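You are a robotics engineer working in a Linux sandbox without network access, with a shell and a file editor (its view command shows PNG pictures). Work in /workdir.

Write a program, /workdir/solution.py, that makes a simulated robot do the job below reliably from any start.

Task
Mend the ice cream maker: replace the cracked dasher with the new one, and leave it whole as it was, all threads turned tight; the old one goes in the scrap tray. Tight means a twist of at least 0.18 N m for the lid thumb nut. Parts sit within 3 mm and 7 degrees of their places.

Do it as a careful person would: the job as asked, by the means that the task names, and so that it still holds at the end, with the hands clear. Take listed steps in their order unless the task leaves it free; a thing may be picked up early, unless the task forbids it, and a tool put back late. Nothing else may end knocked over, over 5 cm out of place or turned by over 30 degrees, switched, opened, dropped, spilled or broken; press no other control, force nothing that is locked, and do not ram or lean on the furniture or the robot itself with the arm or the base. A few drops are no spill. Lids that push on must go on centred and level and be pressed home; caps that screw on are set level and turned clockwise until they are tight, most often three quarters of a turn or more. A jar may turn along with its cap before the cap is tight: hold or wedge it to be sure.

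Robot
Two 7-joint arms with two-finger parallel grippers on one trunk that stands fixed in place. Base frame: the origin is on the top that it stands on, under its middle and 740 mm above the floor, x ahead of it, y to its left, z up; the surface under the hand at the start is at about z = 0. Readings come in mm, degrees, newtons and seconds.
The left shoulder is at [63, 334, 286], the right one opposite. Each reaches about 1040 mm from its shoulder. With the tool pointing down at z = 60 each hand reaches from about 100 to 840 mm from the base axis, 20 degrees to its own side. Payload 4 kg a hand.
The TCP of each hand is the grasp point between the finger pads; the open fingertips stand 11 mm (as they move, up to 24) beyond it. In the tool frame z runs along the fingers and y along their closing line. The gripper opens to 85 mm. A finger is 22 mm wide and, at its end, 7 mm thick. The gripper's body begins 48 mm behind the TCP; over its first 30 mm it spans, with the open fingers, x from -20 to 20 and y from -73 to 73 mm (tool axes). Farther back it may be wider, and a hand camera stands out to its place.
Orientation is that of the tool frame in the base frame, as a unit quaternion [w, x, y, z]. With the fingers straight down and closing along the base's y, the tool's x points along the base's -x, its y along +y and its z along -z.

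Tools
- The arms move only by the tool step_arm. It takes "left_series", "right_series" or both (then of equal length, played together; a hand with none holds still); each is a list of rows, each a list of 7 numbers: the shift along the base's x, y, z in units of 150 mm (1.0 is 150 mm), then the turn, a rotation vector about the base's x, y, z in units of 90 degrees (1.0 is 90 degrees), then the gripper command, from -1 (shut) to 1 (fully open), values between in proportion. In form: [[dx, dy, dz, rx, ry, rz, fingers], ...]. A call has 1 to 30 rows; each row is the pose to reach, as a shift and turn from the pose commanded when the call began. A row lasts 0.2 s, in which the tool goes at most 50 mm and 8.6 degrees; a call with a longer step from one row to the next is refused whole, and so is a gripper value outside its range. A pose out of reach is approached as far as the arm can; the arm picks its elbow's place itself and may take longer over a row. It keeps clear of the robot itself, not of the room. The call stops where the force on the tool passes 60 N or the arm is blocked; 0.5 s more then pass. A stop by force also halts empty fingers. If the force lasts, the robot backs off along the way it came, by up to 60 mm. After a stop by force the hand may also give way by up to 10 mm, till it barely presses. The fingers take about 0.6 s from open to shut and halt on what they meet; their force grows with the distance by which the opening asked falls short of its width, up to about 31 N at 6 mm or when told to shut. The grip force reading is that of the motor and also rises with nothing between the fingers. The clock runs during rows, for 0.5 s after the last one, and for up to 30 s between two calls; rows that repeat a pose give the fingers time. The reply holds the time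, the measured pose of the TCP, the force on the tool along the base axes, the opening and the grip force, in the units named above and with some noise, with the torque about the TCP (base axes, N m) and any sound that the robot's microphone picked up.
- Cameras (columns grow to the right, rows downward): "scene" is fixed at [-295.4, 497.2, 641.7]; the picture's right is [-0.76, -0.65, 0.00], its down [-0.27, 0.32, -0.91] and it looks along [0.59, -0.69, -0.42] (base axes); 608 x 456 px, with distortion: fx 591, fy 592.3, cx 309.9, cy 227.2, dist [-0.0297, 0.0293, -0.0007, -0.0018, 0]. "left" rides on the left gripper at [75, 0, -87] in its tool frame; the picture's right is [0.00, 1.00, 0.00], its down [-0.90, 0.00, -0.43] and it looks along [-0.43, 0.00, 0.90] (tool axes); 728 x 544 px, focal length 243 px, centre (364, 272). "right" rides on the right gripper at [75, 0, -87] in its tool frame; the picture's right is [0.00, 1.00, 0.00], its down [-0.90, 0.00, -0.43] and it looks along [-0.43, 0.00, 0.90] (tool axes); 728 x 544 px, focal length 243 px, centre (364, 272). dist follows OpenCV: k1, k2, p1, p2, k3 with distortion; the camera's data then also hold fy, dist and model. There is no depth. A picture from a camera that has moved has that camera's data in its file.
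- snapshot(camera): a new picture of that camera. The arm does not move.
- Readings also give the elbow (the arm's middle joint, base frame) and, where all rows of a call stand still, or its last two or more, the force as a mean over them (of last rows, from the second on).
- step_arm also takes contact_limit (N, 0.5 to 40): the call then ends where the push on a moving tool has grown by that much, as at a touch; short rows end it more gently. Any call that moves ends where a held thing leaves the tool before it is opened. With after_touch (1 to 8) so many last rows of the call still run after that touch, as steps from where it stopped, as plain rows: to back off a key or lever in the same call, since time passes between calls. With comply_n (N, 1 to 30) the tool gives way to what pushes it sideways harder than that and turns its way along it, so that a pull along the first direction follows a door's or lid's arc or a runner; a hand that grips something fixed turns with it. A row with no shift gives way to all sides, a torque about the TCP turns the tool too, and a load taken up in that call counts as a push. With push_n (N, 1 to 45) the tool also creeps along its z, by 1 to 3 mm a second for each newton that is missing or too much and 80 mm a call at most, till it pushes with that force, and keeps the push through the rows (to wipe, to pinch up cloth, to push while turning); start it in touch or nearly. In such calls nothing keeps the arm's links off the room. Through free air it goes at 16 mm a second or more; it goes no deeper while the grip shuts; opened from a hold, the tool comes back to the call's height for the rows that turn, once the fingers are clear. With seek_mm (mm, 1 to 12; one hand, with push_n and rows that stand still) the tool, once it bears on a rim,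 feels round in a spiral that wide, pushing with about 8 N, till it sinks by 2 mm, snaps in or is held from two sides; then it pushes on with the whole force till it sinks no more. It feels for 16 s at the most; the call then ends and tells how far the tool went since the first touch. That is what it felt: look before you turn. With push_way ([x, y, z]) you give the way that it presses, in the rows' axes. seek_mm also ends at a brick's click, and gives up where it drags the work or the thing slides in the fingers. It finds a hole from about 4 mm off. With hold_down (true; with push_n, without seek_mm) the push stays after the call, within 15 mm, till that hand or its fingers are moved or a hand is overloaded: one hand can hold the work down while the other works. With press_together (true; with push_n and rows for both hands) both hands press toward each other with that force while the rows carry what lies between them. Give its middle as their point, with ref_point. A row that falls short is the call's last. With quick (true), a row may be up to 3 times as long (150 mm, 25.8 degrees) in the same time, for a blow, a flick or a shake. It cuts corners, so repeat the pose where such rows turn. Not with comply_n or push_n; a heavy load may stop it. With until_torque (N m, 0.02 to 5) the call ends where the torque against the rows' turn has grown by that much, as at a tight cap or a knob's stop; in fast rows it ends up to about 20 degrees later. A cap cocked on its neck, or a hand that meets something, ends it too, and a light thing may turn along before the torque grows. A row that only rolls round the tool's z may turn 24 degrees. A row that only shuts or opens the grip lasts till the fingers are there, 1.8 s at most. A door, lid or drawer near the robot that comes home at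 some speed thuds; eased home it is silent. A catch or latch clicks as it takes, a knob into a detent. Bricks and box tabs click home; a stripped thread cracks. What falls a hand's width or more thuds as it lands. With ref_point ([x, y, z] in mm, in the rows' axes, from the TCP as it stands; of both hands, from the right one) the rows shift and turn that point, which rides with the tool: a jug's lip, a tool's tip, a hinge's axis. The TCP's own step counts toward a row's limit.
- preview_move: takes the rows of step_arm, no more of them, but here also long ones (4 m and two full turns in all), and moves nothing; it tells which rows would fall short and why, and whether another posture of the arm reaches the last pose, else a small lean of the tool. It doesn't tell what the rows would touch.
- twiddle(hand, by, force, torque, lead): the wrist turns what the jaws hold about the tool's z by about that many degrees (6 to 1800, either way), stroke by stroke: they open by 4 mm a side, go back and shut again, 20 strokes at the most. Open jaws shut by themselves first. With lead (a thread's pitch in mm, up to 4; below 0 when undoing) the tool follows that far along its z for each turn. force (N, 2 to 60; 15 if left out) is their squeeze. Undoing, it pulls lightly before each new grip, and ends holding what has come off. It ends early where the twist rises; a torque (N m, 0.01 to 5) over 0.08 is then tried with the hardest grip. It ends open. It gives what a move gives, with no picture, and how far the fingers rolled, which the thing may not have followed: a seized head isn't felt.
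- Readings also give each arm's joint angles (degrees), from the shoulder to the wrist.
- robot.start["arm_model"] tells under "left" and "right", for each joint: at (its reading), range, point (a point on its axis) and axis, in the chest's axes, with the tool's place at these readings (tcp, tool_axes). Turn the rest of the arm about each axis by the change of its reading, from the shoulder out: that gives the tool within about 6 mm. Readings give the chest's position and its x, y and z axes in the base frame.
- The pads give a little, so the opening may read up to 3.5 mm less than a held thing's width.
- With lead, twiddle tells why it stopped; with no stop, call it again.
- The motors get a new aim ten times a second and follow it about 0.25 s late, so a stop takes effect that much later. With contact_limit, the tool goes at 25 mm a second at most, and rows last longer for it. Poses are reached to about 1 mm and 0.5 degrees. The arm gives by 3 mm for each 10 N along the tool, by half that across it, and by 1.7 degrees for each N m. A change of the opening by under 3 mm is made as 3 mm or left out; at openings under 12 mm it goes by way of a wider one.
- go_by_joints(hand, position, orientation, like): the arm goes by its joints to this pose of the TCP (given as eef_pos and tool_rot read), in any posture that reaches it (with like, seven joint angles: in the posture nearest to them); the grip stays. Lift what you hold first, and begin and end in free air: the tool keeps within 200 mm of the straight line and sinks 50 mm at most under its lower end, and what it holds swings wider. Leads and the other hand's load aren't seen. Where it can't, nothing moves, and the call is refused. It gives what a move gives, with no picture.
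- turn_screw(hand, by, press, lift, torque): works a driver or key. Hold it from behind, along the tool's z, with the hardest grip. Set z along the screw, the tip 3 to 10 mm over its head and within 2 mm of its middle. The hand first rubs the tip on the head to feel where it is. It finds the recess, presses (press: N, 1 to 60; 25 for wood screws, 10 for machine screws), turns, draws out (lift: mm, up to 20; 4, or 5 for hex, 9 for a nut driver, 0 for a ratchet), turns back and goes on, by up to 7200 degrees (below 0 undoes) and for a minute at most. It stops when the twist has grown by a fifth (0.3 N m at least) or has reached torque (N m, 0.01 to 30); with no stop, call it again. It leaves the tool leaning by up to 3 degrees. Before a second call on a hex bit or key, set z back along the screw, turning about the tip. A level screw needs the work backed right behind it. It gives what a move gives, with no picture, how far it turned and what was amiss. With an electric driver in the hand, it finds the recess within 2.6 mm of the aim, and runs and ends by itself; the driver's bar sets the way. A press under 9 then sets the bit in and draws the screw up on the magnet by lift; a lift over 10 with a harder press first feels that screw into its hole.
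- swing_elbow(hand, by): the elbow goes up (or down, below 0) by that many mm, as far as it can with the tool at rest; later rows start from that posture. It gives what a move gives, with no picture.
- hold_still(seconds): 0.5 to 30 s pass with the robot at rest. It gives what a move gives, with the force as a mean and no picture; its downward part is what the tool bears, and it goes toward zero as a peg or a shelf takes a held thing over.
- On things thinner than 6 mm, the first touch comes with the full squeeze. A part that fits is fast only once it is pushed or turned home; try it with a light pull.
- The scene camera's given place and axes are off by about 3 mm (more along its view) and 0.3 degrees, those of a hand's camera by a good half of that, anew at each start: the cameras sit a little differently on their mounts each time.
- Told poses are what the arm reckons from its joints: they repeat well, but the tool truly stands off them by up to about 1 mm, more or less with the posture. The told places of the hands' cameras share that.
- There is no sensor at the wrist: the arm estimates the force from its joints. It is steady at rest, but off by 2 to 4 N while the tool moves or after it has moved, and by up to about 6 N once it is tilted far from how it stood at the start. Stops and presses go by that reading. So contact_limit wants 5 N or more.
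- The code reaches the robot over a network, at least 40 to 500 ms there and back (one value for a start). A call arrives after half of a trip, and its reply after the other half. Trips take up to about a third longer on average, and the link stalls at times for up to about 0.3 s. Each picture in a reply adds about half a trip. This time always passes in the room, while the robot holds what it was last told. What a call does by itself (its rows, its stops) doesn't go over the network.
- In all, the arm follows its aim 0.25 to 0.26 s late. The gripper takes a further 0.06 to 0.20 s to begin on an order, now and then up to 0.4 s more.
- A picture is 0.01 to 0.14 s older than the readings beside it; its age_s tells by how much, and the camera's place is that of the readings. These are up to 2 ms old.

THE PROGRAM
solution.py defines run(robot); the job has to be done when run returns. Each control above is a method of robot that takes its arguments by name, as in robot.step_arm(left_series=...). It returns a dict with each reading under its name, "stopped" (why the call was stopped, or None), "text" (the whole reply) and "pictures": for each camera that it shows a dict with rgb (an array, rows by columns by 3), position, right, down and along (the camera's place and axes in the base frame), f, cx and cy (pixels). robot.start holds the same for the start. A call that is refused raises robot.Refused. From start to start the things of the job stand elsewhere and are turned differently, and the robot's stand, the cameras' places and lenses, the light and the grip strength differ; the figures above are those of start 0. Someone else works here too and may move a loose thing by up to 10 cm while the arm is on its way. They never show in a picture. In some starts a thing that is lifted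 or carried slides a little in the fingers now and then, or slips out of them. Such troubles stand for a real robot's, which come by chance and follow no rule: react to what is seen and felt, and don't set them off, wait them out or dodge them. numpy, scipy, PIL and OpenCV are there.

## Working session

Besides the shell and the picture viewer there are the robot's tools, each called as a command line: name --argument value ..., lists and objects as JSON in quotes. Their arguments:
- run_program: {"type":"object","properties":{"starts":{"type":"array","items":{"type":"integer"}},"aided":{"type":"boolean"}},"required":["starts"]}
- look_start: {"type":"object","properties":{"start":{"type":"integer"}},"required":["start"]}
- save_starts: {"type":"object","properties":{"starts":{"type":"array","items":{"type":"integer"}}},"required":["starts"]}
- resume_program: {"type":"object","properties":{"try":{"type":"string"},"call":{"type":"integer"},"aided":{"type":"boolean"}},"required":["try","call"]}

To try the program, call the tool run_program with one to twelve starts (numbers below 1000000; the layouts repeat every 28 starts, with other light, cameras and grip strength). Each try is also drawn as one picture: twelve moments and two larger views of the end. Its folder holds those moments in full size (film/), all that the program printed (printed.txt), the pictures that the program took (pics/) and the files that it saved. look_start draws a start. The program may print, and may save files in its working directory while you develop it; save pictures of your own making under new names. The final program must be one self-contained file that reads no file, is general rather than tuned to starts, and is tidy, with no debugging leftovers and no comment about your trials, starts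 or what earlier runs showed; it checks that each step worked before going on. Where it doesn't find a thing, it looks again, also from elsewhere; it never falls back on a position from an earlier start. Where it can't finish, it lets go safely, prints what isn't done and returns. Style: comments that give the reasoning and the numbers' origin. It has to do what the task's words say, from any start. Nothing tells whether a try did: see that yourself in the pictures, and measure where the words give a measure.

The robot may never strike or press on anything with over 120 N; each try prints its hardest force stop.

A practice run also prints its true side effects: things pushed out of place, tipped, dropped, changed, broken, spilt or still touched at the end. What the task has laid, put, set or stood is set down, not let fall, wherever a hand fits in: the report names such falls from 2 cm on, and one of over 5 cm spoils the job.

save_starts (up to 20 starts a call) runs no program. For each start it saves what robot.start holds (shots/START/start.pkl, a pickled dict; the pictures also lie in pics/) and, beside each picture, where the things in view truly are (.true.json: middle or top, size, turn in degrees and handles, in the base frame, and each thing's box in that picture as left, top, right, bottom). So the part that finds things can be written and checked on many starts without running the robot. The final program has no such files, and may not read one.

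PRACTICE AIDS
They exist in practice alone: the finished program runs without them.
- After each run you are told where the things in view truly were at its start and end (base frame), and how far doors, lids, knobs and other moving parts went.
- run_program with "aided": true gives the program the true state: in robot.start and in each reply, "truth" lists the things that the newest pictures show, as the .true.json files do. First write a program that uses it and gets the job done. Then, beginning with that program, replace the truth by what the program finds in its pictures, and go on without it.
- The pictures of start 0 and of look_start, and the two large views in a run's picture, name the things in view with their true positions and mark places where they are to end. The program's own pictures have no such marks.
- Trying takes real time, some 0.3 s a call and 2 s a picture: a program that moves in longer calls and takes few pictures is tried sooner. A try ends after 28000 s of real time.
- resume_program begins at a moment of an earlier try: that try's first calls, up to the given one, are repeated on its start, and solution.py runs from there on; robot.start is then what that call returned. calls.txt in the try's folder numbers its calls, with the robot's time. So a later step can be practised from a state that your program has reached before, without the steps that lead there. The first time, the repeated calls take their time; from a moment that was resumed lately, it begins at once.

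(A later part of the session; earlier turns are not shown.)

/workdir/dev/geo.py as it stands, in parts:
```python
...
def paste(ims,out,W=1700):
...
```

View /workdir/runs/067_start306/film.png

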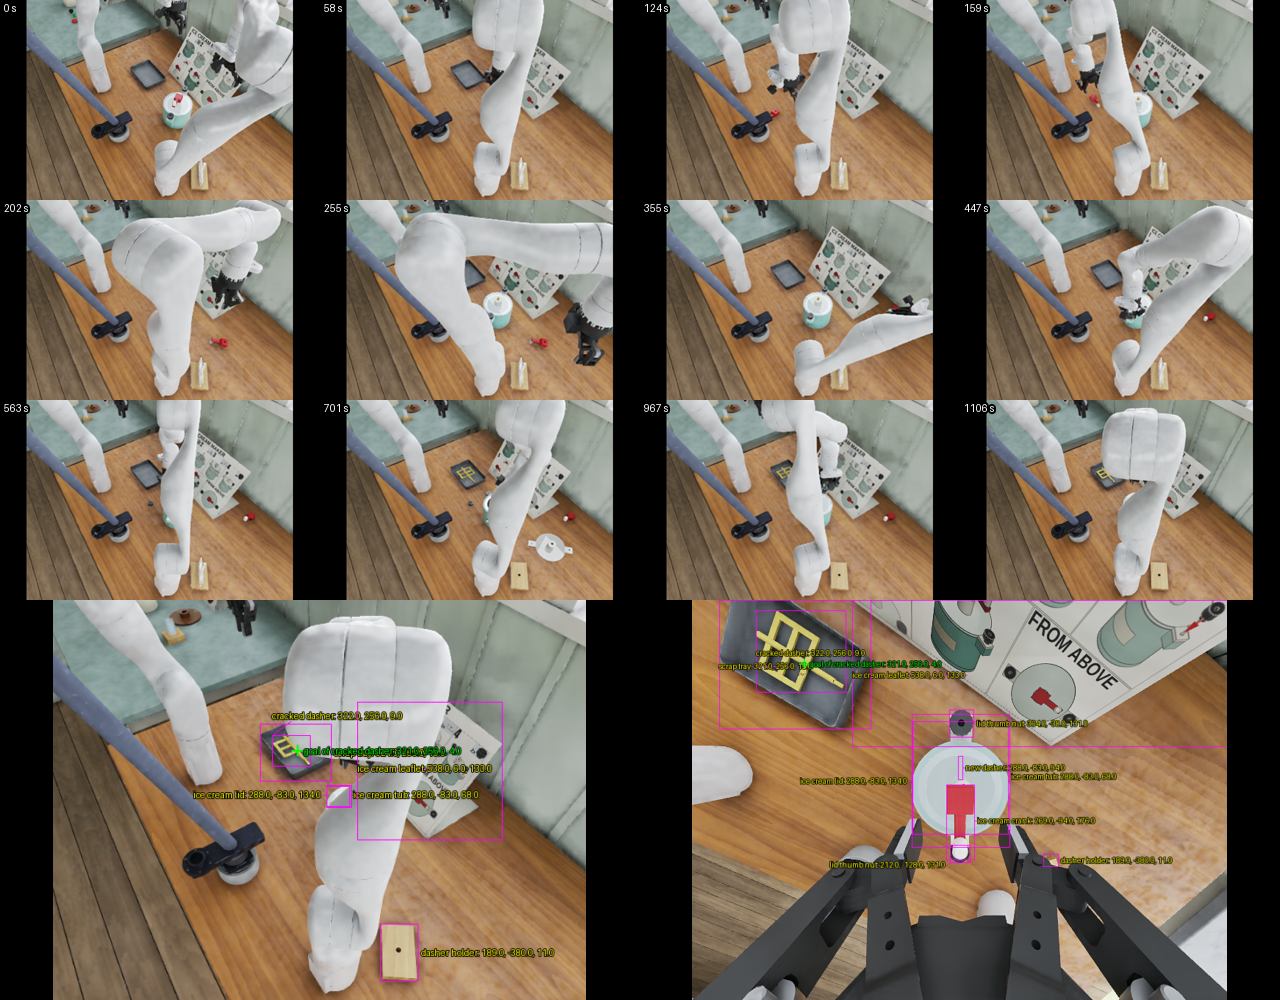

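```bash
cd /workdir && cut -c1-260 runs/067_start306/calls.txt | head -125; ls runs/067_start306/pics | grep png
```

```text
1 1.3 s step_arm
2 2.6 s step_arm
3 12.5 s go_by_joints
4 12.8 s snapshot
5 22.9 s go_by_joints
6 23.1 s snapshot
7 51.6 s go_by_joints
8 55.0 s go_by_joints
9 55.4 s snapshot
10 57.9 s step_arm
11 60.7 s step_arm
12 62.7 s step_arm
13 64.3 s step_arm
14 65.4 s step_arm
15 66.4 s go_by_joints
16 68.0 s step_arm
17 70.2 s step_arm
18 73.0 s go_by_joints
19 74.8 s step_arm
20 75.0 s snapshot
21 78.2 s go_by_joints
22 78.5 s snapshot
23 86.0 s go_by_joints
24 86.3 s snapshot
25 91.3 s go_by_joints
26 91.5 s snapshot
27 94.4 s go_by_joints
28 94.7 s snapshot
29 124.2 s step_arm
30 133.8 s go_by_joints
31 134.0 s snapshot
32 136.0 s step_arm
33 138.9 s step_arm
34 140.4 s step_arm
35 141.8 s step_arm
36 143.0 s step_arm
37 147.7 s go_by_joints
38 148.0 s snapshot
39 149.4 s step_arm
40 149.7 s snapshot
41 151.2 s step_arm
42 153.3 s step_arm
43 155.5 s step_arm
44 157.1 s step_arm
45 158.7 s step_arm
46 158.9 s snapshot
47 166.2 s go_by_joints
48 168.6 s go_by_joints
49 170.2 s step_arm
50 170.5 s snapshot
51 172.5 s step_arm
52 175.3 s step_arm
53 176.8 s step_arm
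54 178.2 s step_arm
55 179.4 s step_arm
56 183.5 s go_by_joints
57 187.2 s go_by_joints
58 190.7 s go_by_joints
59 192.3 s step_arm
60 198.9 s step_arm
61 201.9 s go_by_joints
62 203.4 s step_arm
63 203.7 s snapshot
64 206.6 s go_by_joints
65 206.8 s snapshot
66 215.7 s go_by_joints
67 216.1 s snapshot
68 223.1 s go_by_joints
69 229.5 s go_by_joints
70 229.8 s snapshot
71 236.0 s go_by_joints
72 241.6 s go_by_joints
73 241.8 s snapshot
74 255.1 s go_by_joints
75 257.8 s go_by_joints
76 261.1 s go_by_joints
77 262.3 s go_by_joints
78 262.5 s snapshot
79 264.5 s step_arm
80 267.3 s step_arm
81 268.8 s step_arm
82 270.4 s step_arm
83 272.3 s step_arm
84 274.4 s go_by_joints
85 278.7 s go_by_joints
86 283.1 s go_by_joints
87 284.5 s step_arm
88 290.9 s step_arm
89 294.4 s go_by_joints
90 297.6 s go_by_joints
91 300.4 s go_by_joints
92 302.9 s go_by_joints
93 303.2 s snapshot
94 305.8 s go_by_joints
95 306.1 s snapshot
96 313.5 s go_by_joints
97 313.9 s snapshot
98 317.1 s go_by_joints
99 317.4 s snapshot
100 320.6 s go_by_joints
101 320.9 s snapshot
102 330.2 s go_by_joints
103 333.4 s go_by_joints
104 333.6 s snapshot
105 335.7 s step_arm
106 338.5 s step_arm
107 340.1 s step_arm
108 341.5 s step_arm
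109 342.7 s step_arm
110 343.9 s step_arm
111 349.4 s go_by_joints
112 354.6 s go_by_joints
113 354.9 s snapshot
114 356.3 s step_arm
115 358.5 s step_arm
116 360.9 s step_arm
117 362.4 s step_arm
118 364.0 s step_arm
119 364.3 s snapshot
120 367.4 s step_arm
121 368.6 s step_arm
122 372.4 s go_by_joints
123 376.1 s go_by_joints
124 377.8 s step_arm
125 378.0 s snapshot
000_left.png
000_right.png
000_scene.png
005_left.png
008_right.png
012_right.png
026_right.png
029_right.png
032_right.png
035_right.png
037_right.png
042_right.png
050_right.png
053_right.png
060_right.png
065_right.png
081_right.png
083_right.png
086_right.png
090_right.png
093_right.png
100_left.png
118_right.png
120_right.png
122_right.png
125_right.png
127_right.png
130_right.png
141_right.png
147_right.png
154_right.png
189_right.png
196_right.png
200_right.png
234_right.png
240_right.png
244_right.png
254_right.png
260_right.png
265_right.png
282_right.png
288_right.png
297_right.png
305_right.png
314_right.png
317_right.png
324_right.png
332_right.png
336_right.png
345_right.png
384_right.png
388_right.png
392_right.png
396_right.png
407_right.png
411_right.png
415_right.png
434_right.png
442_right.png
480_right.png
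484_right.png
492_right.png
496_right.png
500_right.png
504_right.png
511_right.png
524_right.png
532_right.png
539_right.png
```

```bash
cd /workdir && sed -n 1,330p solution.py
```

```text
"""Mend the ice cream maker: replace the cracked dasher with the new one.

The order is the leaflet's, backwards and then forwards: crank, thumb nuts and lid come off and
wait on the table, the cracked dasher is laid in the scrap tray, the new one is stood in the can,
and lid, nuts and crank go back on.

Every thing is a model of a few boxes and cylinders. The models serve to find the things in the
pictures, to fit their outlines for an exact place, and to keep the arms clear of them. The hand
looks before each grip and before each setting down, and goes the last stretch by touch. A step
that meets something unexpected raises Trouble and is planned anew from what is seen then.

Units are mm, degrees and newtons; poses are 4 x 4 matrices, in the base frame unless told otherwise.
"""
from functools import cache
from itertools import product, repeat

import cv2
import numpy as np
from numpy.linalg import inv, norm
from scipy.ndimage import gaussian_filter1d
from scipy.spatial import ConvexHull
from scipy.spatial.transform import Rotation


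class Trouble(Exception):
    """A step did not go as expected; the text says what was seen or felt."""


# ---------------------------------------------------------------------------------------- poses

def motion(way, rotation):
    """The pose that turns by a rotation vector and then shifts; stacks of them give a stack."""
    way, rotation = np.broadcast_arrays(way, np.radians(rotation))
    pose = np.tile(np.eye(4), (*way.shape[:-1], 1, 1))
    pose[..., :3, 3] = way
    pose[..., :3, :3] = Rotation.from_rotvec(rotation.reshape(-1, 3).copy()).as_matrix().reshape(*way.shape, 3)
    return pose


def shift(x=0.0, y=0.0, z=0.0):
    return motion(np.stack(np.broadcast_arrays(x, y, z), -1), np.zeros(3))


def turn(x=0.0, y=0.0, z=0.0):
    return motion(np.zeros(3), np.stack(np.broadcast_arrays(x, y, z), -1))


def apply(pose, points):
    """Points carried along by one pose, or by each of a stack of poses."""
    return points @ np.swapaxes(pose[..., :3, :3], -1, -2) + pose[..., None, :3, 3]


def yaw_of(pose):
    return np.degrees(np.arctan2(pose[..., 1, 0], pose[..., 0, 0]))


def lean_of(tools):
    """How far tool poses lean from pointing straight down."""
    return np.degrees(np.arccos(np.clip(-tools[..., 2, 2], -1, 1)))


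def tilt_between(one, other):
    """How far one pose is tipped against another, whatever their yaws."""
    return np.degrees(np.arccos(np.clip(one[2, :3] @ other[2, :3], -1, 1)))


def difference(start, end):
    """The shift and the rotation vector, in base axes, that lead from one pose to another."""
    rotation = Rotation.from_matrix(end[:3, :3] @ start[:3, :3].T)
    return end[:3, 3] - start[:3, 3], rotation.as_rotvec(degrees=True)


def apart(one, other, mm, degrees):
    step, rotation = difference(one, other)
    return norm(step) > mm or norm(rotation) > degrees


DOWN = np.diag([-1.0, 1.0, -1.0, 1.0])  # fingers straight down, closing along y


# --------------------------------------------------------------------------------------- things

# GLOSSY is the top of something black, which can mirror the lamp; PLAIN pieces are not looked for.
WHITE, PALE, PRINTED, GREY, BLACK, GLOSSY, RED, YELLOW, PINE, PLAIN = range(10)


class Piece:
    """A box or an upright cylinder of one colour, in the frame of the thing it belongs to.

    `hollow` makes a vessel of it, open at the top: the thickness of its wall and of its floor.
    """

    def __init__(self, colour, is_round, half, pose, hollow=None):
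        self.colour, self.is_round, self.half, self.pose = colour, is_round, np.array(half, float), pose
        self.hollow = hollow

    def distance(self, points):
        """Distance of points (in the piece's own frame) from its surface, negative inside."""
        over = np.abs(points) - self.half
        if self.is_round:
            over = np.stack([np.hypot(points[..., 0], points[..., 1]) - self.half[0], over[..., 2]], -1)
        distance = norm(np.maximum(over, 0), axis=-1) + np.minimum(over.max(-1), 0)
        if self.hollow:
            wall, floor = self.hollow
            to_wall = -over[..., :-1].max(-1) - wall
            to_wall = np.where(to_wall > 0, np.hypot(to_wall, np.maximum(over[..., -1], 0)), to_wall)
            return np.maximum(distance, np.minimum(to_wall, points[..., 2] + self.half[2] - floor))
        return distance

    def hit(self, eye, rays):
        """At what multiple of its length each ray from the eye meets the piece; infinite if never."""
        rays = np.where(rays == 0, 1e-9, rays)
        middle, spread = -eye / rays, self.half / np.abs(rays)
        if self.is_round:
            square = (rays[:, :2] ** 2).sum(1, keepdims=True)
            middle[:, :2] = nearest = -rays[:, :2] @ eye[:2, None] / square
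            chord = nearest ** 2 + (self.half[0] ** 2 - eye[:2] @ eye[:2]) / square
            spread[:, :2] = np.sign(chord) * np.sqrt(np.abs(chord))
        enter, leave = (middle - spread).max(1), (middle + spread).min(1)
        is_open = self.distance(eye + enter[:, None] * rays) > 0.01 if self.hollow else False
        return np.where((enter > 0) & (enter < leave), np.where(is_open, leave, enter), np.inf)

    def edges(self):
        """Rows for points along the edges: place, the two faces' normals, radius and inner depth.

        The flanks of a cylinder depend on the view: they are points of its axis, with a radius.
        """
        axes, depth = np.eye(3), np.median(self.half)
        spacing = max(2.5, depth / 10)

        def along(axis):
            count = int(2 * self.half[axis] / spacing) + 1
            return np.outer((2 * np.arange(count) + 1) / count - 1, self.half * axes[axis])

        if self.is_round:
            angles = np.linspace(0, 2 * np.pi, int(2 * np.pi * self.half[0] / spacing), endpoint=False)
            sides = np.stack([np.cos(angles), np.sin(angles), 0 * angles], 1)
            rows = [((side + end) * self.half, side, end, 0) for side in sides for end in (axes[2], -axes[2])]
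            rows += [(point, axes[0], side, self.half[0]) for point in along(2) for side in (axes[1], -axes[1])]
        else:
            rows = [(point + (first + second) * self.half, first, second, 0) for k in range(3) for point in along(k)
                    for first in (axes[k - 1], -axes[k - 1]) for second in (axes[k - 2], -axes[k - 2])]
        return np.array([np.r_[(*row, depth)] for row in rows])


def box(colour, xs, ys, zs, pose=np.eye(4), hollow=None):
    low, high = np.array([xs, ys, zs], float).T
    return Piece(colour, False, (high - low) / 2, pose @ shift(*(high + low) / 2), hollow)


def cylinder(colour, radius, zs, x=0.0, y=0.0, hollow=None):
    return Piece(colour, True, (radius, radius, (zs[1] - zs[0]) / 2), shift(x, y, np.mean(zs)), hollow)


# The sizes are measured in the hand cameras' pictures. Each origin lies in the underside; x runs
# along the ears of tub and lid, the crank's arm, the dasher's paddle and the long side of the rest.
STUD_X = 88.0
TUB = [cylinder(PALE, 70.2, (0, 114.6), hollow=(19, 18)), cylinder(PLAIN, 52, (17, 114), hollow=(1, 1)),
       box(PALE, (65, 101.5), (-13.8, 13.8), (96, 114.6)), box(PALE, (-101.5, -65), (-13.8, 13.8), (96, 114.6)),
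       cylinder(PLAIN, 3, (115, 135), STUD_X), cylinder(PLAIN, 3, (115, 135), -STUD_X)]
LID = [cylinder(PALE, 70, (0, 5)), box(PALE, (-102.2, 102.2), (-14.1, 14.1), (0, 5)), cylinder(PALE, 18, (5, 38))]
NUT = [cylinder(BLACK, 14, (8.7, 20)), cylinder(BLACK, 9, (0, 8.7))]
CRANK = [box(RED, (-15.7, 15.7), (-15.7, 15.7), (0, 20.7)), box(RED, (0, 60.5), (-6.5, 6.5), (14, 21)),
         cylinder(WHITE, 8.5, (21, 43), 52)]
HOLDER = [box(PINE, (-54.7, 54.7), (-34.7, 34.7), (0, 21))]
TRAY = [box(GREY, (-94.5, 94.5), (-64.5, 64.5), (0, 30), hollow=(1, 4)),  # it widens toward its rim
        *[box(GREY, (-half, half), (out - 5, out), (27, 30), turn(z=yaw + side))
          for yaw, half, out in ((0, 90, 69), (90, 60, 99)) for side in (0, 180)]]
LEAFLET = [box(PRINTED, (-210, 210), (0, 303), (0, 2), shift(y=-95) @ turn(x=61)),
           box(PRINTED, (-210, 210), (-96, 96), (0, 3)),
           box(PLAIN, (-205, 205), (-68, 85), (0, 45))]  # so that nothing is taken to lie under it


def dasher(colour):
    return [cylinder(colour, 5, (2, 135)), box(colour, (-3.5, 3.5), (-3.5, 3.5), (135, 151.5)),
            *[box(colour, (x - 4.8, x + 4.8), (-1.9, 1.9), (16.3, 87.7)) for x in (-43, 43)],
            *[box(colour, (-47.8, 47.8), (-1.9, 1.9), (z - 4.2, z + 4.2)) for z in (20.5, 52, 83.5)]]


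PINCH = 10.0  # the middle of the closed pads' useful length lies this far beyond the TCP


class Grasp:
    """The ways to pinch a part at a point where it is `width` thick, as tool poses in its frame.

    The closing line lies level in the part at one of the yaws; the hand may lean any way about it.
    """

    def __init__(self, point, width, yaws, cost=0.0):
        self.width, self.cost = width, cost
        yaw, lean = np.array(list(product(yaws, range(0, 360, 10)))).T
        self.tools = shift(*point) @ turn(z=yaw) @ DOWN @ turn(y=lean) @ shift(z=-PINCH)


class Thing:
    """A rigid thing. It rests `on` another thing, in a hand or (None) freely in the room.

    tips: turns about x and y that give the stances in which it can lie on the table, handiest first.
    """

    def __init__(self, name, pieces, on=None, local=None, tips=((0, 0),)):
        self.name, self.pieces, self.on, self.local = name, pieces, on, local
        self.lost = local is None  # then it has to be looked for, and its pose is only where it was last
        self.corners = np.vstack([apply(p.pose, np.array(list(product((-1, 1), repeat=3))) * p.half) for p in pieces])
        self.low, self.high = self.corners.min(0), self.corners.max(0)
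        self.middle = (self.low + self.high) / 2
        axes = [np.linspace(a, b, int((b - a) / 20) + 2) for a, b in zip(self.low, self.high)]
        grid = np.array(list(product(*axes)))
        self.points = grid[self.distance(grid, np.eye(4)) < 8]  # a rough cloud for clearance checks
        self.stances = np.array([shift(z=-apply(turn(*tip), self.corners)[:, 2].min()) @ turn(*tip) for tip in tips])

    @property
    def pose(self):
        return self.local if self.on is None else self.on.pose @ self.local

    @property
    def root(self):
        """The thing that this one stands on, or else itself."""
        return self.on if isinstance(self.on, Thing) else self

    def rest(self, on, pose):
        self.on, self.local, self.lost = on, pose if on is None else inv(on.pose) @ pose, False

    def centre(self, poses):
        return apply(poses, self.middle[None])[..., 0, :]

    def distance(self, points, pose=None):
        pose = self.pose if pose is None else pose
        return np.min([p.distance(apply(inv(pose @ p.pose), points)) for p in self.pieces], axis=0)


class Part(Thing):
    """A thing that is handled.

    seat: its place in the tub's frame; entry: how high over the seat it can first meet the machine;
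    lift: the way up from the seat into free air; lean: how far the hand may lean to fit it;
    nudges: offsets to feel round with when it does not go in at once.
    """

    def __init__(self, name, pieces, on, seat, grasps, entry, lift, lean, nudges=(), tips=((0, 0),)):
        super().__init__(name, pieces, on, seat, tips)
        self.seat, self.grasps, self.entry, self.lift, self.lean = seat, grasps, entry, lift, lean
        self.nudges = [np.eye(4), np.eye(4), *nudges]  # the second try follows a new look
        self.width = grasps[0].width  # where it is being held
        self.origin = on, seat  # where it was taken from
        self.fell_from, self.threaded = None, pieces is NUT
        self.wound = 0.0  # degrees that a nut has been turned on


def ring(radius, count):
    return [shift(radius * np.cos(a), radius * np.sin(a)) for a in np.linspace(0, 2 * np.pi, count, endpoint=False)]


def twists(*angles):
    return [turn(z=sign * angle) for angle in angles for sign in (1, -1)]


class World:
    """What is known of the things on the table."""

    def __init__(self):
        self.tub, self.holder = Thing('tub', TUB), Thing('dasher holder', HOLDER)
        self.tray, self.leaflet = Thing('scrap tray', TRAY), Thing('leaflet', LEAFLET)
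        # The nudges are about as wide as each fit's play: 1.2 mm and 6 degrees for the crank's
        # square hole, 0.7 mm for a nut, 1 mm and 0.7 degrees for the lid, 3 mm for the dasher.
        self.crank = Part('crank', CRANK, self.tub, shift(z=153),
                          [Grasp((0, 0, 17), 32, (0, 180)), Grasp((52, 0, 35), 17, (0, 90, 180, 270), cost=4)],
                          entry=17, lift=60, lean=26, nudges=ring(1.6, 6) + twists(7) + ring(3.2, 12),
                          tips=[(0, 0), (0, -90), (90, 0), (-90, 0), (0, 18), (0, -159)])
        head = [Grasp((0, 0, 18.5), 28, range(0, 360, 30)),
                Grasp((0, 0, 6), 28, (0, 180), cost=4)]  # for a nut that lies upside down
        self.nuts = [Part(name, NUT, self.tub, shift(x, 0, 121), head,
                          entry=14, lift=55, lean=14, nudges=ring(1, 6) + ring(2, 12) + ring(3, 18),
                          tips=[(0, 0), (0, 90), (0, 180), (0, 50)])
                     for name, x in (('first thumb nut', STUD_X), ('second thumb nut', -STUD_X))]
        self.lid = Part('lid', LID, self.tub, shift(z=115), [Grasp((0, 0, 26), 36, (90, -90, 60, -60, 120, -120))],
                        entry=55, lift=100, lean=26, nudges=ring(1.4, 6) + twists(0.9, 1.8) + ring(2.8, 12))
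        shaft = [Grasp((0, 0, 124), 10, (90, -90)), Grasp((0, 0, 124), 10, (60, -60, 120, -120), cost=3),
                 Grasp((0, 0, 108), 10, (90, -90), cost=3)]
        lying = [(90, 0), (-90, 0), (82, 0), (-82, 0)]  # fingers that reach past the shaft need it a little raised
        self.old, self.new = (Part(name, dasher(colour), self.tub, shift(z=18), shaft, entry=97, lift=135, lean=75,
                                   nudges=ring(4, 6) + ring(8, 10), tips=lying)
                              for name, colour in (('cracked dasher', YELLOW), ('new dasher', WHITE)))
        self.new.on, self.new.local = self.holder, shift(z=6)
        self.table = None  # the corners of its outline
        self.bases = [self.leaflet, self.tub, self.holder, self.tray]  # in the order in which they are looked for
        self.dashers = [self.old, self.new]
        self.parts = [self.crank, *self.nuts, self.lid, *self.dashers]
        self.things = self.bases + self.parts

    def placed(self):
        """The things that have been seen somewhere."""
        return [thing for thing in self.things if thing.root.local is not None]

    def settle(self, thing, pose):
        """Note the pose at which a thing was found, and what it rests on there."""
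        if thing in (self.tub, self.lid) and thing.local is not None and pose[:3, 0] @ thing.pose[:3, 0] < 0:
            pose = pose @ turn(z=180)  # these look the same either way round
        if thing in self.nuts:  # it is round, so its x may be taken to point down as in its stances
            pose = pose @ turn(z=np.degrees(np.arctan2(-pose[2, 1], -pose[2, 0])))
        thing.rest(None, pose)
        if thing in self.parts:
            thing.fell_from = None
            off = inv(self.tub.pose @ thing.seat) @ pose
            in_tray = apply(inv(self.tray.pose) @ pose, thing.corners)
            if norm(off[:2, 3]) < 12 and -6 < off[2, 3] < thing.entry + 5 and tilt_between(off, np.eye(4)) < 25:
                thing.rest(self.tub, pose)
            elif thing is self.new and norm((pose - self.holder.pose)[:3, 3]) < 12 and pose[2, 2] > 0.9:
                thing.rest(self.holder, pose)
            elif thing is self.old and (np.abs(in_tray) < self.tray.high + 2).all():
                thing.rest(self.tray, pose)
            thing.threaded = thing.threaded and thing.on is self.tub
            if thing.threaded:
                thing.local = thing.seat

# ----------------------------------------------------------------------------------------- arms

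UPPER_ARM, FOREARM, HAND = 421.0, 314.0, 309.5  # from arm_model: shoulder, elbow, wrist, TCP
OPEN = 85.0
SPARE = 24.0  # the fingers pass a part opened so much wider than it is
TOUCH = 6.0  # N; the force estimate is off by up to 4 N in motion


class Arm:
    """One arm: its readings, its kinematics and its moves."""

    def __init__(self, robot, side):
        self.robot, self.side, self.sign = robot, side, 1 if side == 'left' else -1
        model, chest = robot.start['arm_model'][side], np.array(robot.start['chest position'])
        self.model_joints, self.model_axes = np.array(model['at']), np.array(model['axis'])
```

```bash
cd /workdir && python - <<'E'
from PIL import Image, ImageDraw
names=['012','026','029','037','042','050','053','060','065','081','083','093','118','120','127','130']
W,H=364,272
im=Image.new('RGB',(W*4,H*4))
for i,n in enumerate(names):
    p=Image.open(f'runs/067_start306/pics/{n}_right.png').convert('RGB').resize((W,H))
    ImageDraw.Draw(p).text((4,4),n,fill=(255,255,0))
    im.paste(p,((i%4)*W,(i//4)*H))
im.save('/tmp/slips306.png')
E
```

```text
(no output)
```

View /tmp/slips306.png

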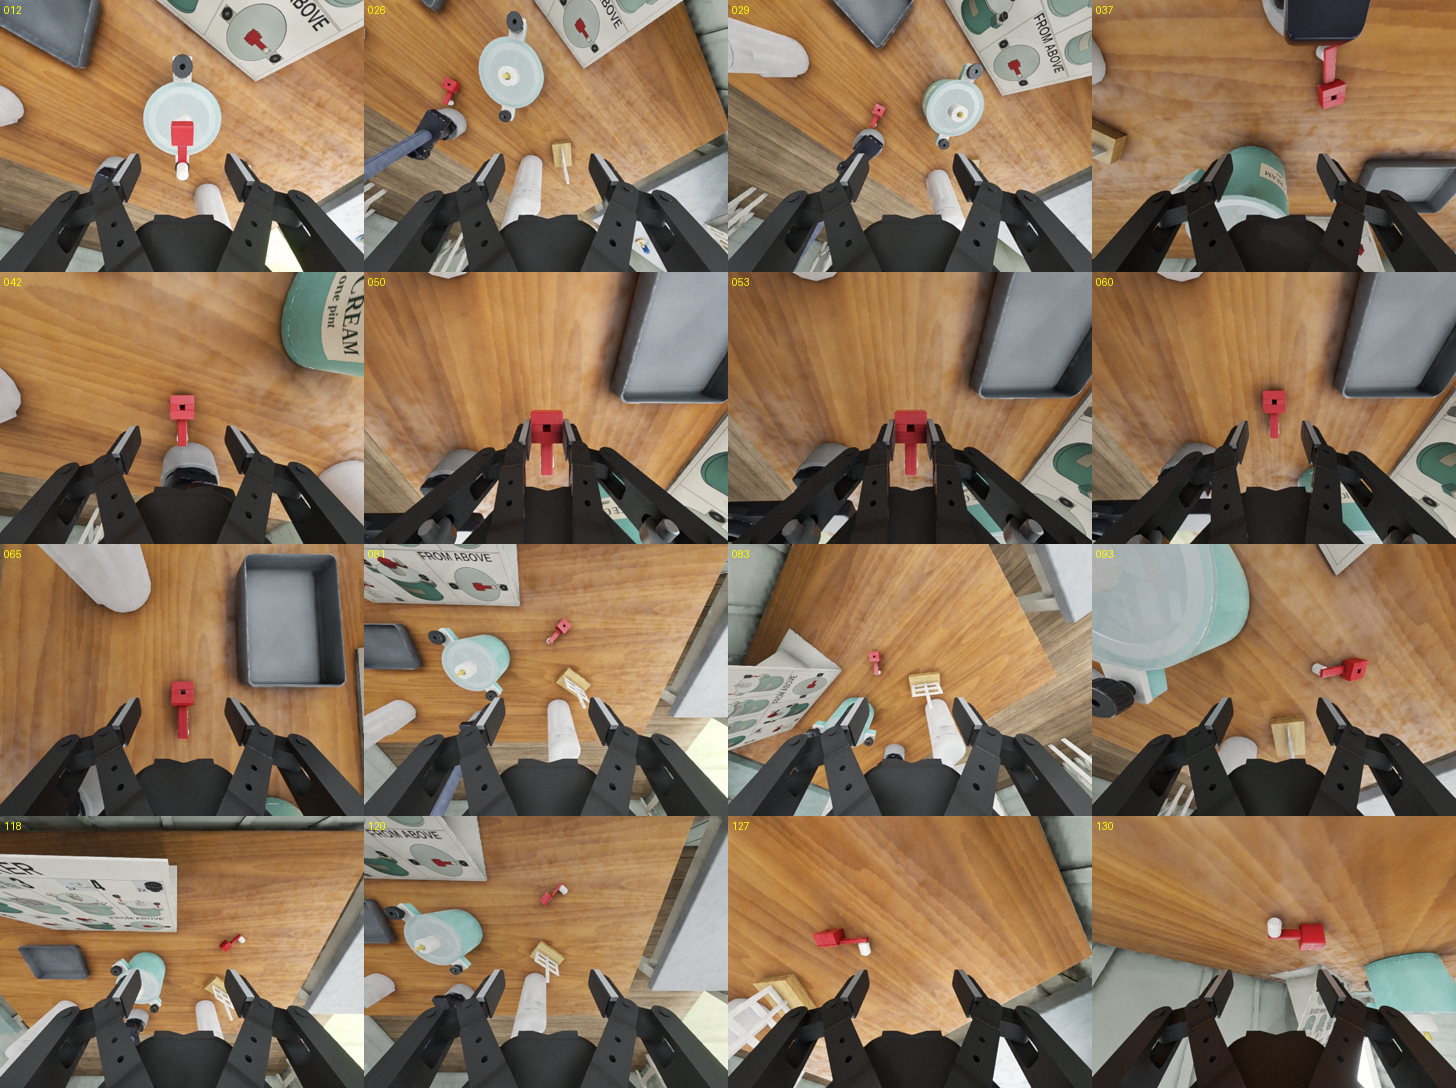

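```bash
cd /workdir && sed -n 330,720p solution.py
```

```text
        self.model_joints, self.model_axes = np.array(model['at']), np.array(model['axis'])
        self.model_points = np.array(model['point']) + chest
        self.model_tool = shift(*np.array(model['tcp']) + chest)
        self.model_tool[:3, :3] = np.transpose(model['tool_axes'])
        stretched = self.forward(np.zeros((1, 7)))[1][0]
        self.shoulder = np.append(stretched[0, :2], stretched[1, 2])
        self.opening, self.load, self.glare = OPEN, None, 0.0
        self.read(robot.start)
        self.aim = self.pose.copy()  # the pose last commanded, from which the robot counts the rows

    @property
    def burden(self):
        """The part in the hand and its pose there."""
        return self.load, self.load and self.load.local

    def read(self, reply):
        w, x, y, z = reply[f'{self.side}_tool_rot']
        self.pose = shift(*reply[f'{self.side}_eef_pos'])
        self.pose[:3, :3] = Rotation.from_quat([x, y, z, w]).as_matrix()
        self.joints = np.array(reply[f'{self.side}_joint angles'])
        self.force = np.array(reply[f'{self.side}_wrist_force'])
        self.gap = reply[f'{self.side}_finger_gap']

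    def forward(self, postures):
        """Tool poses and joint points for a stack of postures."""
        carried, points = np.tile(np.eye(4), (len(postures), 1, 1)), []
        for axis, point, change in zip(self.model_axes, self.model_points, (postures - self.model_joints).T):
            points.append(apply(carried, point[None])[:, 0])
            step = np.tile(np.eye(4), (len(postures), 1, 1))
            step[:, :3, :3] = Rotation.from_rotvec(np.outer(change, axis), degrees=True).as_matrix()
            step[:, :3, 3] = point - step[:, :3, :3] @ point
            carried = carried @ step
        return carried @ self.model_tool, np.stack(points, 1)

    def inverse(self, poses, like=None):
        """Postures with the elbow straight up (third joint 0) for a stack of tool poses."""
        x, y, z = (poses[:, :3, 3] - HAND * poses[:, :3, 2] - self.shoulder).T
        out, heading = np.hypot(x, y), np.arctan2(y, x)
        cosine = (out * out + z * z - UPPER_ARM ** 2 - FOREARM ** 2) / (2 * UPPER_ARM * FOREARM)
        elbow = np.arccos(np.clip(cosine, -1, 1))
        pitch = np.arctan2(out, z) - np.arctan2(FOREARM * np.sin(elbow), UPPER_ARM + FOREARM * np.cos(elbow))
        forearm = Rotation.from_euler('ZY', np.stack([heading, pitch + elbow], 1))
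        wrist = forearm.inv().as_matrix() @ poses[:, :3, :3] @ np.diag([-1, -1, 1])
        # Of the wrist's two ways to get there, take the one nearer to `like`, or else the easier one.
        ways = []
        for way in (1, -1):
            twist = np.arctan2(way * wrist[:, 1, 2], way * wrist[:, 0, 2])
            bend = way * np.arccos(np.clip(wrist[:, 2, 2], -1, 1))
            roll = np.arctan2(way * wrist[:, 2, 1], -way * wrist[:, 2, 0])
            ways.append(np.degrees(np.stack([-self.sign * heading, pitch, 0 * pitch, elbow,
                                             self.sign * twist, bend, self.sign * roll], 1)))
        first, second = (self.strain(way) if like is None else np.abs(way - like)[:, 4] for way in ways)
        return np.where((first <= second)[:, None], *ways)

    @staticmethod
    def strain(postures):
        """A cost that grows toward the joints' limits and is infinite just short of them."""
        heading, _, _, elbow, twist, bend, roll = np.abs(postures).T
        roll = roll + np.minimum(twist, 40) / 2  # with a twisted forearm the roll drifts in straight moves
        cost = (np.maximum(elbow - 130, 0) / 8 + np.maximum(50 - elbow, 0) / 15 + np.maximum(25 - bend, 0) / 15
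                + np.maximum(bend - 100, 0) / 15 + (roll / 150) ** 2 + twist / 150 + np.maximum(twist - 70, 0) / 20)
        within = (heading < 150) & (elbow > 14) & (elbow < 143) & (twist < 150) & (bend < 114) & (roll < 166)
        return np.where(within, cost, np.inf)

    def call(self, control, **arguments):
        """Use a control of the robot, take its readings and see that the load is still there."""
        reply = control(**arguments)
        self.read(reply)
        self.aim = self.pose.copy()
        if self.load is not None and self.gap < self.load.width - 6:
            part, self.load = self.load, None
            part.on, part.local = part.origin
            part.lost, part.fell_from = True, self.pose[:3, 3]
            raise Trouble(f'the {part.name} slipped out of the fingers')
        if 'out of reach' in reply['text']:
            raise Trouble(f'the {self.side} arm fell short of its aim')
        return reply

    def step(self, way=(0, 0, 0), rotation=(0, 0, 0), mm=40.0, degrees=8.0, hold=0, **options):
        """Shift and turn in even rows of at most `mm` and `degrees`; True if an option stopped it."""
        count = int(max(norm(way) / mm, norm(rotation) / degrees)) + 1
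        whole = np.append(np.divide(way, 150), np.divide(rotation, 90))
        rows = [[*map(float, whole * min((i + 1) / count, 1)), 2 * self.opening / OPEN - 1]
                for i in range(count + hold)]
        aim = turn(*rotation) @ self.aim
        aim[:3, 3] = self.aim[:3, 3] + way
        stopped = self.call(self.robot.step_arm, **{f'{self.side}_series': rows}, **options)['stopped']
        if stopped and not options:
            raise Trouble(f'the {self.side} arm was stopped: {stopped}')
        if stopped:
            aim[2, 3] = self.pose[2, 3]
        if not apart(aim, self.pose, 5, 2):
            self.aim = aim
        return bool(stopped)

    def move(self, pose, **options):
        return self.step(*difference(self.aim, pose), **options)

    def feel(self, z, mm=5.0, beyond=0.0):
        """Go straight up or down to a height and a little `beyond` it, unless something is met.

        Gives how far short of the height the hand ends. An early stop counts only once it repeats,
        as the force estimate drifts. The stop comes 0.25 s late: rows of 2 mm add 8 N, of 5 mm 20 N.
        """
        way, short = np.sign(z - self.aim[2, 3]), np.inf
        while True:
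            rest = abs(z + way * beyond - self.aim[2, 3])
            stopped = self.step((0, 0, way * min(rest, 28 * mm)), mm=mm, contact_limit=TOUCH)
            before, short = short, way * (z - self.pose[2, 3])
            if short < 3 or before - short < 1:
                return short
            if stopped:
                mm = min(mm, 2.0)

    def roll(self, angle, rise=0.0, **options):
        """Turn the upright hand, anticlockwise seen from above. Faster rows would swing the elbow."""
        return self.step((0, 0, rise), (0, 0, angle), degrees=13, **options)

    def swing(self, first, last, pose):
        """Go by the joints from one posture to another, whose tool pose is given.

        The robot takes only ways that keep near the straight one, so a wide arc goes in halves.
        """
        middle = (first + last) / 2
        halfway = self.forward(middle[None])[0][0]
        way, rotation = difference(self.pose, pose)
        chord = turn(*rotation / 2) @ self.pose
        chord[:3, 3] = self.pose[:3, 3] + way / 2
        if not apart(halfway, chord, 80, 7):
            x, y, z, w = map(float, Rotation.from_matrix(pose[:3, :3]).as_quat())
            try:
                reply = self.call(self.robot.go_by_joints, hand=self.side, position=pose[:3, 3].tolist(),
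                                  orientation=[w, x, y, z], like=last.tolist())
            except self.robot.Refused:
                if not apart(halfway, chord, 12, 3):
                    self.move(pose)
                    return
            else:
                if reply['stopped'] or apart(self.pose, pose, 8, 4):
                    raise Trouble(f'the {self.side} arm did not arrive: {reply["stopped"]}')
                self.aim = pose.copy()
                return
        if np.abs(last - first).max() < 8:
            raise Trouble(f'the {self.side} arm cannot follow its way')
        self.swing(first, middle, halfway)
        self.swing(middle, last, pose)

    def jaws(self, opening):
        self.opening = opening
        self.step(hold=1)

    def grip(self, part):
        self.jaws(0)
        if abs(self.gap - part.width) > 4:  # the pads give by up to 3.5 mm
            found = self.gap
            self.jaws(part.width + SPARE)
            part.lost = True
            raise Trouble(f'the fingers closed to {found:.0f} mm instead of on the {part.name}')



# --------------------------------------------------------------------------------------- vision

# A hand camera's nominal pose in the tool frame. The true one is off by a millimetre or two.
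CAMERA = np.array([[0, -0.9027, -0.4303, 75], [1, 0, 0, 0], [0, -0.4303, 0.9027, -87], [0, 0, 0, 1]])
# The share of an outline that must lie on edges: to confirm a large thing, to confirm a part, to find either.
# A thing that is there gives 0.55 to 0.9, stray edges give 0.4 at most.
ENOUGH, FOUND = (0.45, 0.6), 0.5
RANDOM = np.random.default_rng(0)
FLAT = np.array([1, 1, 0, 0, 0, 1])  # of three shifts and three turns, those that the table leaves free


def ramp(values, low, high):
    return np.clip((values - low) / (high - low), 0, 1)


def stands_out(colours, backdrop):
    """Whether colours show against a backdrop. White is pale too, and the leaflet pictures every part."""
    return (np.maximum(colours, PALE) != np.maximum(backdrop, PALE)) & (backdrop != PRINTED)


def fingertip(gap):
    """How far the fingertips stand beyond the TCP: they swing on arcs."""
    return 24 - 13 * (max(gap - 10, 0) / 75) ** 2


class View:
    """A picture from a hand: where it was taken, and how much each pixel looks like each colour."""

    def __init__(self, picture, arm, offset):
        self.rgb, self.focal = picture['rgb'].astype(np.float32), picture['f']
        self.centre = np.array([picture['cx'], picture['cy']]) - 0.5
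        self.camera = arm.pose @ shift(*offset) @ CAMERA
        self.free = np.zeros(self.rgb.shape[:2], np.uint8)  # 0 on the border and on the gripper
        self.free[3:430, 3:-3] = 1
        tip, half = fingertip(arm.gap), arm.gap / 2
        finger = [*product((-11.5, 11.5), (half - 0.7, half + 10), (tip + 1.5, tip - 39)), (8, half + 17, tip - 5)]
        links = [*product((-15, 15), (half, half + 27), [tip - 36]), *product((-21, 21), (4, 90), [-75])]
        for points, side in product((finger, links), (1, -1)):
            pixels = self.project(apply(arm.pose, np.array(points) * [1, side, 1]))
            cv2.fillConvexPoly(self.free, cv2.convexHull(pixels.round().astype(np.int32)), 0)
        # Hues are differences of log levels; brightness counts from that of the table's wood.
        r, g, b = np.moveaxis(np.log(cv2.GaussianBlur(self.rgb, (0, 0), 0.8) + 10), 2, 0)
        redness, yellowness = r - g, g - b
        warm = (redness + yellowness > 0.3) & (redness > 0.03) & (yellowness > 0.15) & (self.free > 0)
        wood = warm if warm.any() else self.free > 0
        light = np.minimum(g, b) - np.median(g[wood])
        warmth = (r - b) / max(np.median((r - b)[wood]), 0.4)
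        self.wood = warm & (redness > 0.1) & (warmth > 0.7 * np.percentile(warmth[wood], 90))
        self.glare = (self.rgb[self.free > 0, 0] > 252).mean()
        cool, dark = ramp(warmth, 0.5, 0.28), ramp(r - np.median(r[wood]), -0.65, -0.9)
        pale = cool * ramp(light, -0.7, -0.4)
        self.colours = np.array([cool * ramp(light, -0.2, 0.1) * ramp(redness, -0.16, -0.08), pale, pale,
                                 cool * ramp(light, 0.35, 0.15) * ramp(redness, -0.22, -0.14),
                                 np.maximum(cool * ramp(light, 0.05, -0.2), dark) * ramp(redness, -0.2, -0.12),
                                 np.maximum(cool, dark) * ramp(redness, -0.2, -0.12),
                                 ramp(redness - yellowness, 0.2, 0.4),
                                 ramp(yellowness - 2 * np.abs(redness), 0.13, 0.25),
                                 ramp(yellowness - 2 * redness, -0.07, 0.03) * (1 - cool)])

    def project(self, points):
        local = (points - self.camera[:3, 3]) @ self.camera[:3, :3]
        return local[..., :2] / np.maximum(local[..., 2:], 1) * self.focal + self.centre

    def rays(self, pixels):
        return np.insert((pixels - self.centre) / self.focal, 2, 1, axis=-1) @ self.camera[:3, :3].T

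    def index(self, points):
        """Rows and columns at which points are seen; those out of the picture fall on its border."""
        pixels = np.clip(self.project(points) + 0.5, 0, np.array(self.free.shape[::-1]) - 1).astype(int)
        return pixels[..., 1], pixels[..., 0]

    def cast(self, points, scene):
        """What lies first on the lines of sight through points: how far behind them, and its colour."""
        eye, reaches, colours = self.camera[:3, 3], [], []
        for thing, pose in scene:
            for piece in thing.pieces:
                local = inv(pose @ piece.pose)
                reaches.append(piece.hit(apply(local, eye[None])[0], (points - eye) @ local[:3, :3].T))
                colours.append(piece.colour)
        behind = (np.min(reaches, 0) - 1) * norm(points - eye, axis=1)
        return behind, np.where(np.isinf(behind), PLAIN, np.array(colours)[np.argmin(reaches, 0)])

    def steps(self, points, outward, colours, reach):
        """Search across an outline for the picture's edges, out to about `reach` pixels.

        Gives the direction across, the offset of the likeliest edge and how clear that edge is.
        """
        pixels = self.project(points)
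        along = self.project(points + np.cross(points - self.camera[:3, 3], outward) / 1000) - pixels
        across = along[:, ::-1] * [1, -1] / norm(along, axis=1)[:, None]
        offsets = np.arange(-reach - 4, reach + 4.1, 0.5)
        lines = (pixels[:, None] + offsets[:, None] * across[:, None]).astype(np.float32)
        levels = cv2.remap(self.rgb, lines, None, cv2.INTER_LINEAR, borderMode=cv2.BORDER_REPLICATE)
        slope = norm(gaussian_filter1d(levels, 1.5, axis=1, order=1), axis=2)
        own = np.zeros_like(slope)
        for colour in np.unique(colours):
            own[colours == colour] = cv2.remap(self.colours[colour], lines[colours == colour], None, cv2.INTER_LINEAR)
        before, here, after = slope[:, 3:-5], slope[:, 4:-4], slope[:, 5:-3]
        clear = (here > before) * (here >= after) * here / (here + 3) * own[:, :-8] * (1 - 0.7 * own[:, 8:])
        best = np.arange(len(points)), (clear * np.exp(-(offsets[4:-4] / reach) ** 2)).argmax(1)
        peak = (before - after)[best] / np.minimum((before - 2 * here + after)[best], -1e-6) / 4
        return across, offsets[4:-4][best[1]] + np.clip(peak, -0.5, 0.5), clear[best]


class Shape:
    """The edges of a thing and of the parts that it carries, in its own frame."""

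    def __init__(self, members, scene):
        self.members, self.scene, rows = members, scene, []
        self.cans = [pose[:2, 3] for thing, pose in scene if thing.pieces is TUB]
        for thing, place in members:
            for piece in thing.pieces:
                pose, edges = place @ piece.pose, piece.edges()
                colours = np.where((piece.colour == BLACK) & (edges[:, 8] > 0), GLOSSY, piece.colour)
                rows.append(np.c_[apply(pose, edges[:, :3]), edges[:, 3:6] @ pose[:3, :3].T,
                                  edges[:, 6:9] @ pose[:3, :3].T, edges[:, 9:], colours])
        rows = np.vstack(rows)
        beside = rows[:, :3] + rows[:, 3:6] + rows[:, 6:9]
        buried = np.any([thing.distance(beside, place) < 0 for thing, place in members], axis=0) & (rows[:, 9] == 0)
        self.rows = RANDOM.permutation(rows[~buried & (rows[:, 11] != PLAIN)])

    def outline(self, view, poses, count=None):
        """Edge points and outward directions at each pose, and which of them are on the silhouette."""
        points, first, second, radius = np.split(self.rows[:count, :10], [3, 6, 9], axis=1)
        eyes = np.einsum('...ji,...j->...i', poses[..., :3, :3], view.camera[:3, 3] - poses[..., :3, 3])
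        a, b = (((points * normal).sum(1) - eyes @ normal.T)[..., None] for normal in (first, second))
        outward = (first * b - second * a) * np.where(radius > 0, 1, np.sign(b - a)) / (np.hypot(a, b) + 1e-9)
        points, shown = apply(poses, points + radius * outward), ((radius > 0) | (a * b < 0))[..., 0]
        for can in self.cans:  # deep in the can, everything is as dark as the steel
            shown &= (points[..., 2] > 100) | (norm(points[..., :2] - can, axis=-1) > 52)
        return points, outward @ np.swapaxes(poses[..., :3, :3], -1, -2), shown

    def match(self, views, poses, blur, count):
        """For each pose, how much more of the own colour lies `blur` mm inside the outline than outside."""
        depth, colours = np.minimum(self.rows[:count, 10:11], blur), self.rows[:count, 11].astype(int)
        scores = np.zeros(len(poses))
        for view, first in product(views, range(0, len(poses), 1000)):
            batch = slice(first, first + 1000)
            points, outward, shown = self.outline(view, poses[batch], count)
            inner, outer = view.index(points - depth * outward), view.index(points + blur * outward)
            step = view.colours[(colours, *inner)] * (1 - view.colours[(colours, *outer)])
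            scores[batch] += (step * shown * view.free[inner] * view.free[outer]).sum(1) / (shown.sum(1) + 3)
        return scores

    def overlap(self, poses):
        """How deep the thing would stick in others at each pose. The table, whose height is sure, counts double."""
        middles = [piece.pose[:3, 3] for piece in self.members[0][0].pieces]
        points = apply(poses, np.vstack([self.rows[:40, :3], middles]))
        return -np.min([2 * points[..., 2]] + [thing.distance(points, pose) for thing, pose in self.scene], axis=(0, 2))

    def visible(self, view, pose):
        """The points of the outline that can show in a picture, and the number of those that cannot."""
        points, outward, shown = self.outline(view, pose)
        count = shown.sum()
        shown &= view.free[view.index(points)] > 0
        points, outward, colours = points[shown], outward[shown], self.rows[shown, 11].astype(int)
        pixel = norm(points - view.camera[:3, 3], axis=1, keepdims=True) / view.focal
        members = [(thing, pose @ place) for thing, place in self.members]
        outside, backdrop = view.cast(points + 2 * pixel * outward, self.scene + members)
        inside, _ = view.cast(points - 3 * pixel * outward, self.scene)
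        shown = (np.minimum(outside, inside) > -5) & stands_out(colours, backdrop)
        return points[shown], outward[shown], colours[shown], count - shown.sum()

    def fit(self, views, pose, frame, play, mistrust=0.0):
        """Lay the outline on the pictures' edges by moving it in a frame, about as far as `play` allows.

        Gives the pose, and the share of the outline that lies on an edge; hidden points weigh `mistrust`.
        """
        moved, relative = np.zeros(6), inv(frame) @ pose
        for reach in (5, 4, 3, 2, 2, 2):
            nearby = (moved + np.eye(6) / 100) * play
            nudges = frame @ motion(nearby[:, :3], nearby[:, 3:]) @ relative @ inv(pose)
            matrix, pull, met, seen = np.eye(6), -moved, 0, 0
            for view in views:
                points, outward, colours, hidden = self.visible(view, pose)
                seen += len(points) + mistrust * hidden
                if len(points):
                    across, offsets, clear = view.steps(points, outward, colours, reach)
                    rates = 100 * ((view.project(apply(nudges, points)) - view.project(points)) * across).sum(2)
                    weighted = rates * clear / (1 + (2.5 * offsets / reach) ** 2)
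                    matrix, pull = matrix + weighted @ rates.T, pull + weighted @ offsets
                    met += ((clear > 0.25) / (1 + (offsets / 2) ** 2)).sum()
            moved = moved + np.linalg.solve(matrix, pull)
            pose = frame @ motion(*np.split(moved * play, 2)) @ relative
        return pose, met / (seen + 5)


def mount_offset(view):
    """How far the camera sits off its nominal place, by four straight edges of each open finger."""
    edges = np.array([[(8, 42.5, 11), (-8, 42.5, 11)], [(-10.5, 42.5, 8), (-10.5, 42.5, -23)],
                      [(9.6, 8.6, -48), (9.6, 13.5, -48)], [(20, 27.7, -51.2), (20, 21.3, -58.8)]])
    points = np.vstack([np.linspace(*edge * [1, side, 1], 8) for edge in edges for side in (1, -1)])
    slope = np.hypot(*np.gradient(cv2.GaussianBlur(view.rgb[..., 0], (0, 0), 1)))
    offset = np.zeros(3)
    for spacing, count in ((0.6, 10), (0.1, 7)):
        tries = offset + spacing * np.array(list(product(range(-count, count + 1), repeat=3)))
        pixels = view.project(apply(view.camera @ inv(CAMERA), points - tries[:, None])).astype(np.float32)
        offset = tries[cv2.remap(slope / (slope + 20), pixels, None, cv2.INTER_CUBIC).sum(1).argmax()]
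    return offset


def table_outline(views):
    """The corners of the wooden top, as far as it has been seen."""
    grid = np.dstack([*np.mgrid[0:1100:10, -900:900:10], np.zeros((110, 180))])
    seen = np.zeros(grid.shape[:2], np.uint8)
    for view in views:
        flat = cv2.remap(view.wood.astype(np.uint8), view.project(grid).astype(np.float32), None, cv2.INTER_NEAREST)
        seen |= cv2.morphologyEx(flat, cv2.MORPH_OPEN, np.ones((6, 6)))
    feet = TRUNK.points[TRUNK.points[:, 2] < 10]
    points = np.vstack([grid[seen > 0], feet])[:, :2]
    return points[ConvexHull(points).vertices]


class Eyes:
    """Takes the pictures and keeps the things' poses in step with them."""

    def __init__(self, robot, world):
        self.robot, self.world, self.offsets = robot, world, {'left': [], 'right': []}

    def look(self, arm, reply=None):
        picture, offsets = (reply or self.robot.snapshot(camera=arm.side))['pictures'][arm.side], self.offsets[arm.side]
        if arm.gap > OPEN - 0.7 or not offsets:
            offsets.append(mount_offset(View(picture, arm, np.zeros(3))))
        view = View(picture, arm, np.median(offsets, axis=0))
        arm.glare = max(arm.glare, view.glare)
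        return view

    def shape(self, thing):
        """The shape of a thing with the parts that show on it, among the things that may hide it."""
        world = self.world
```

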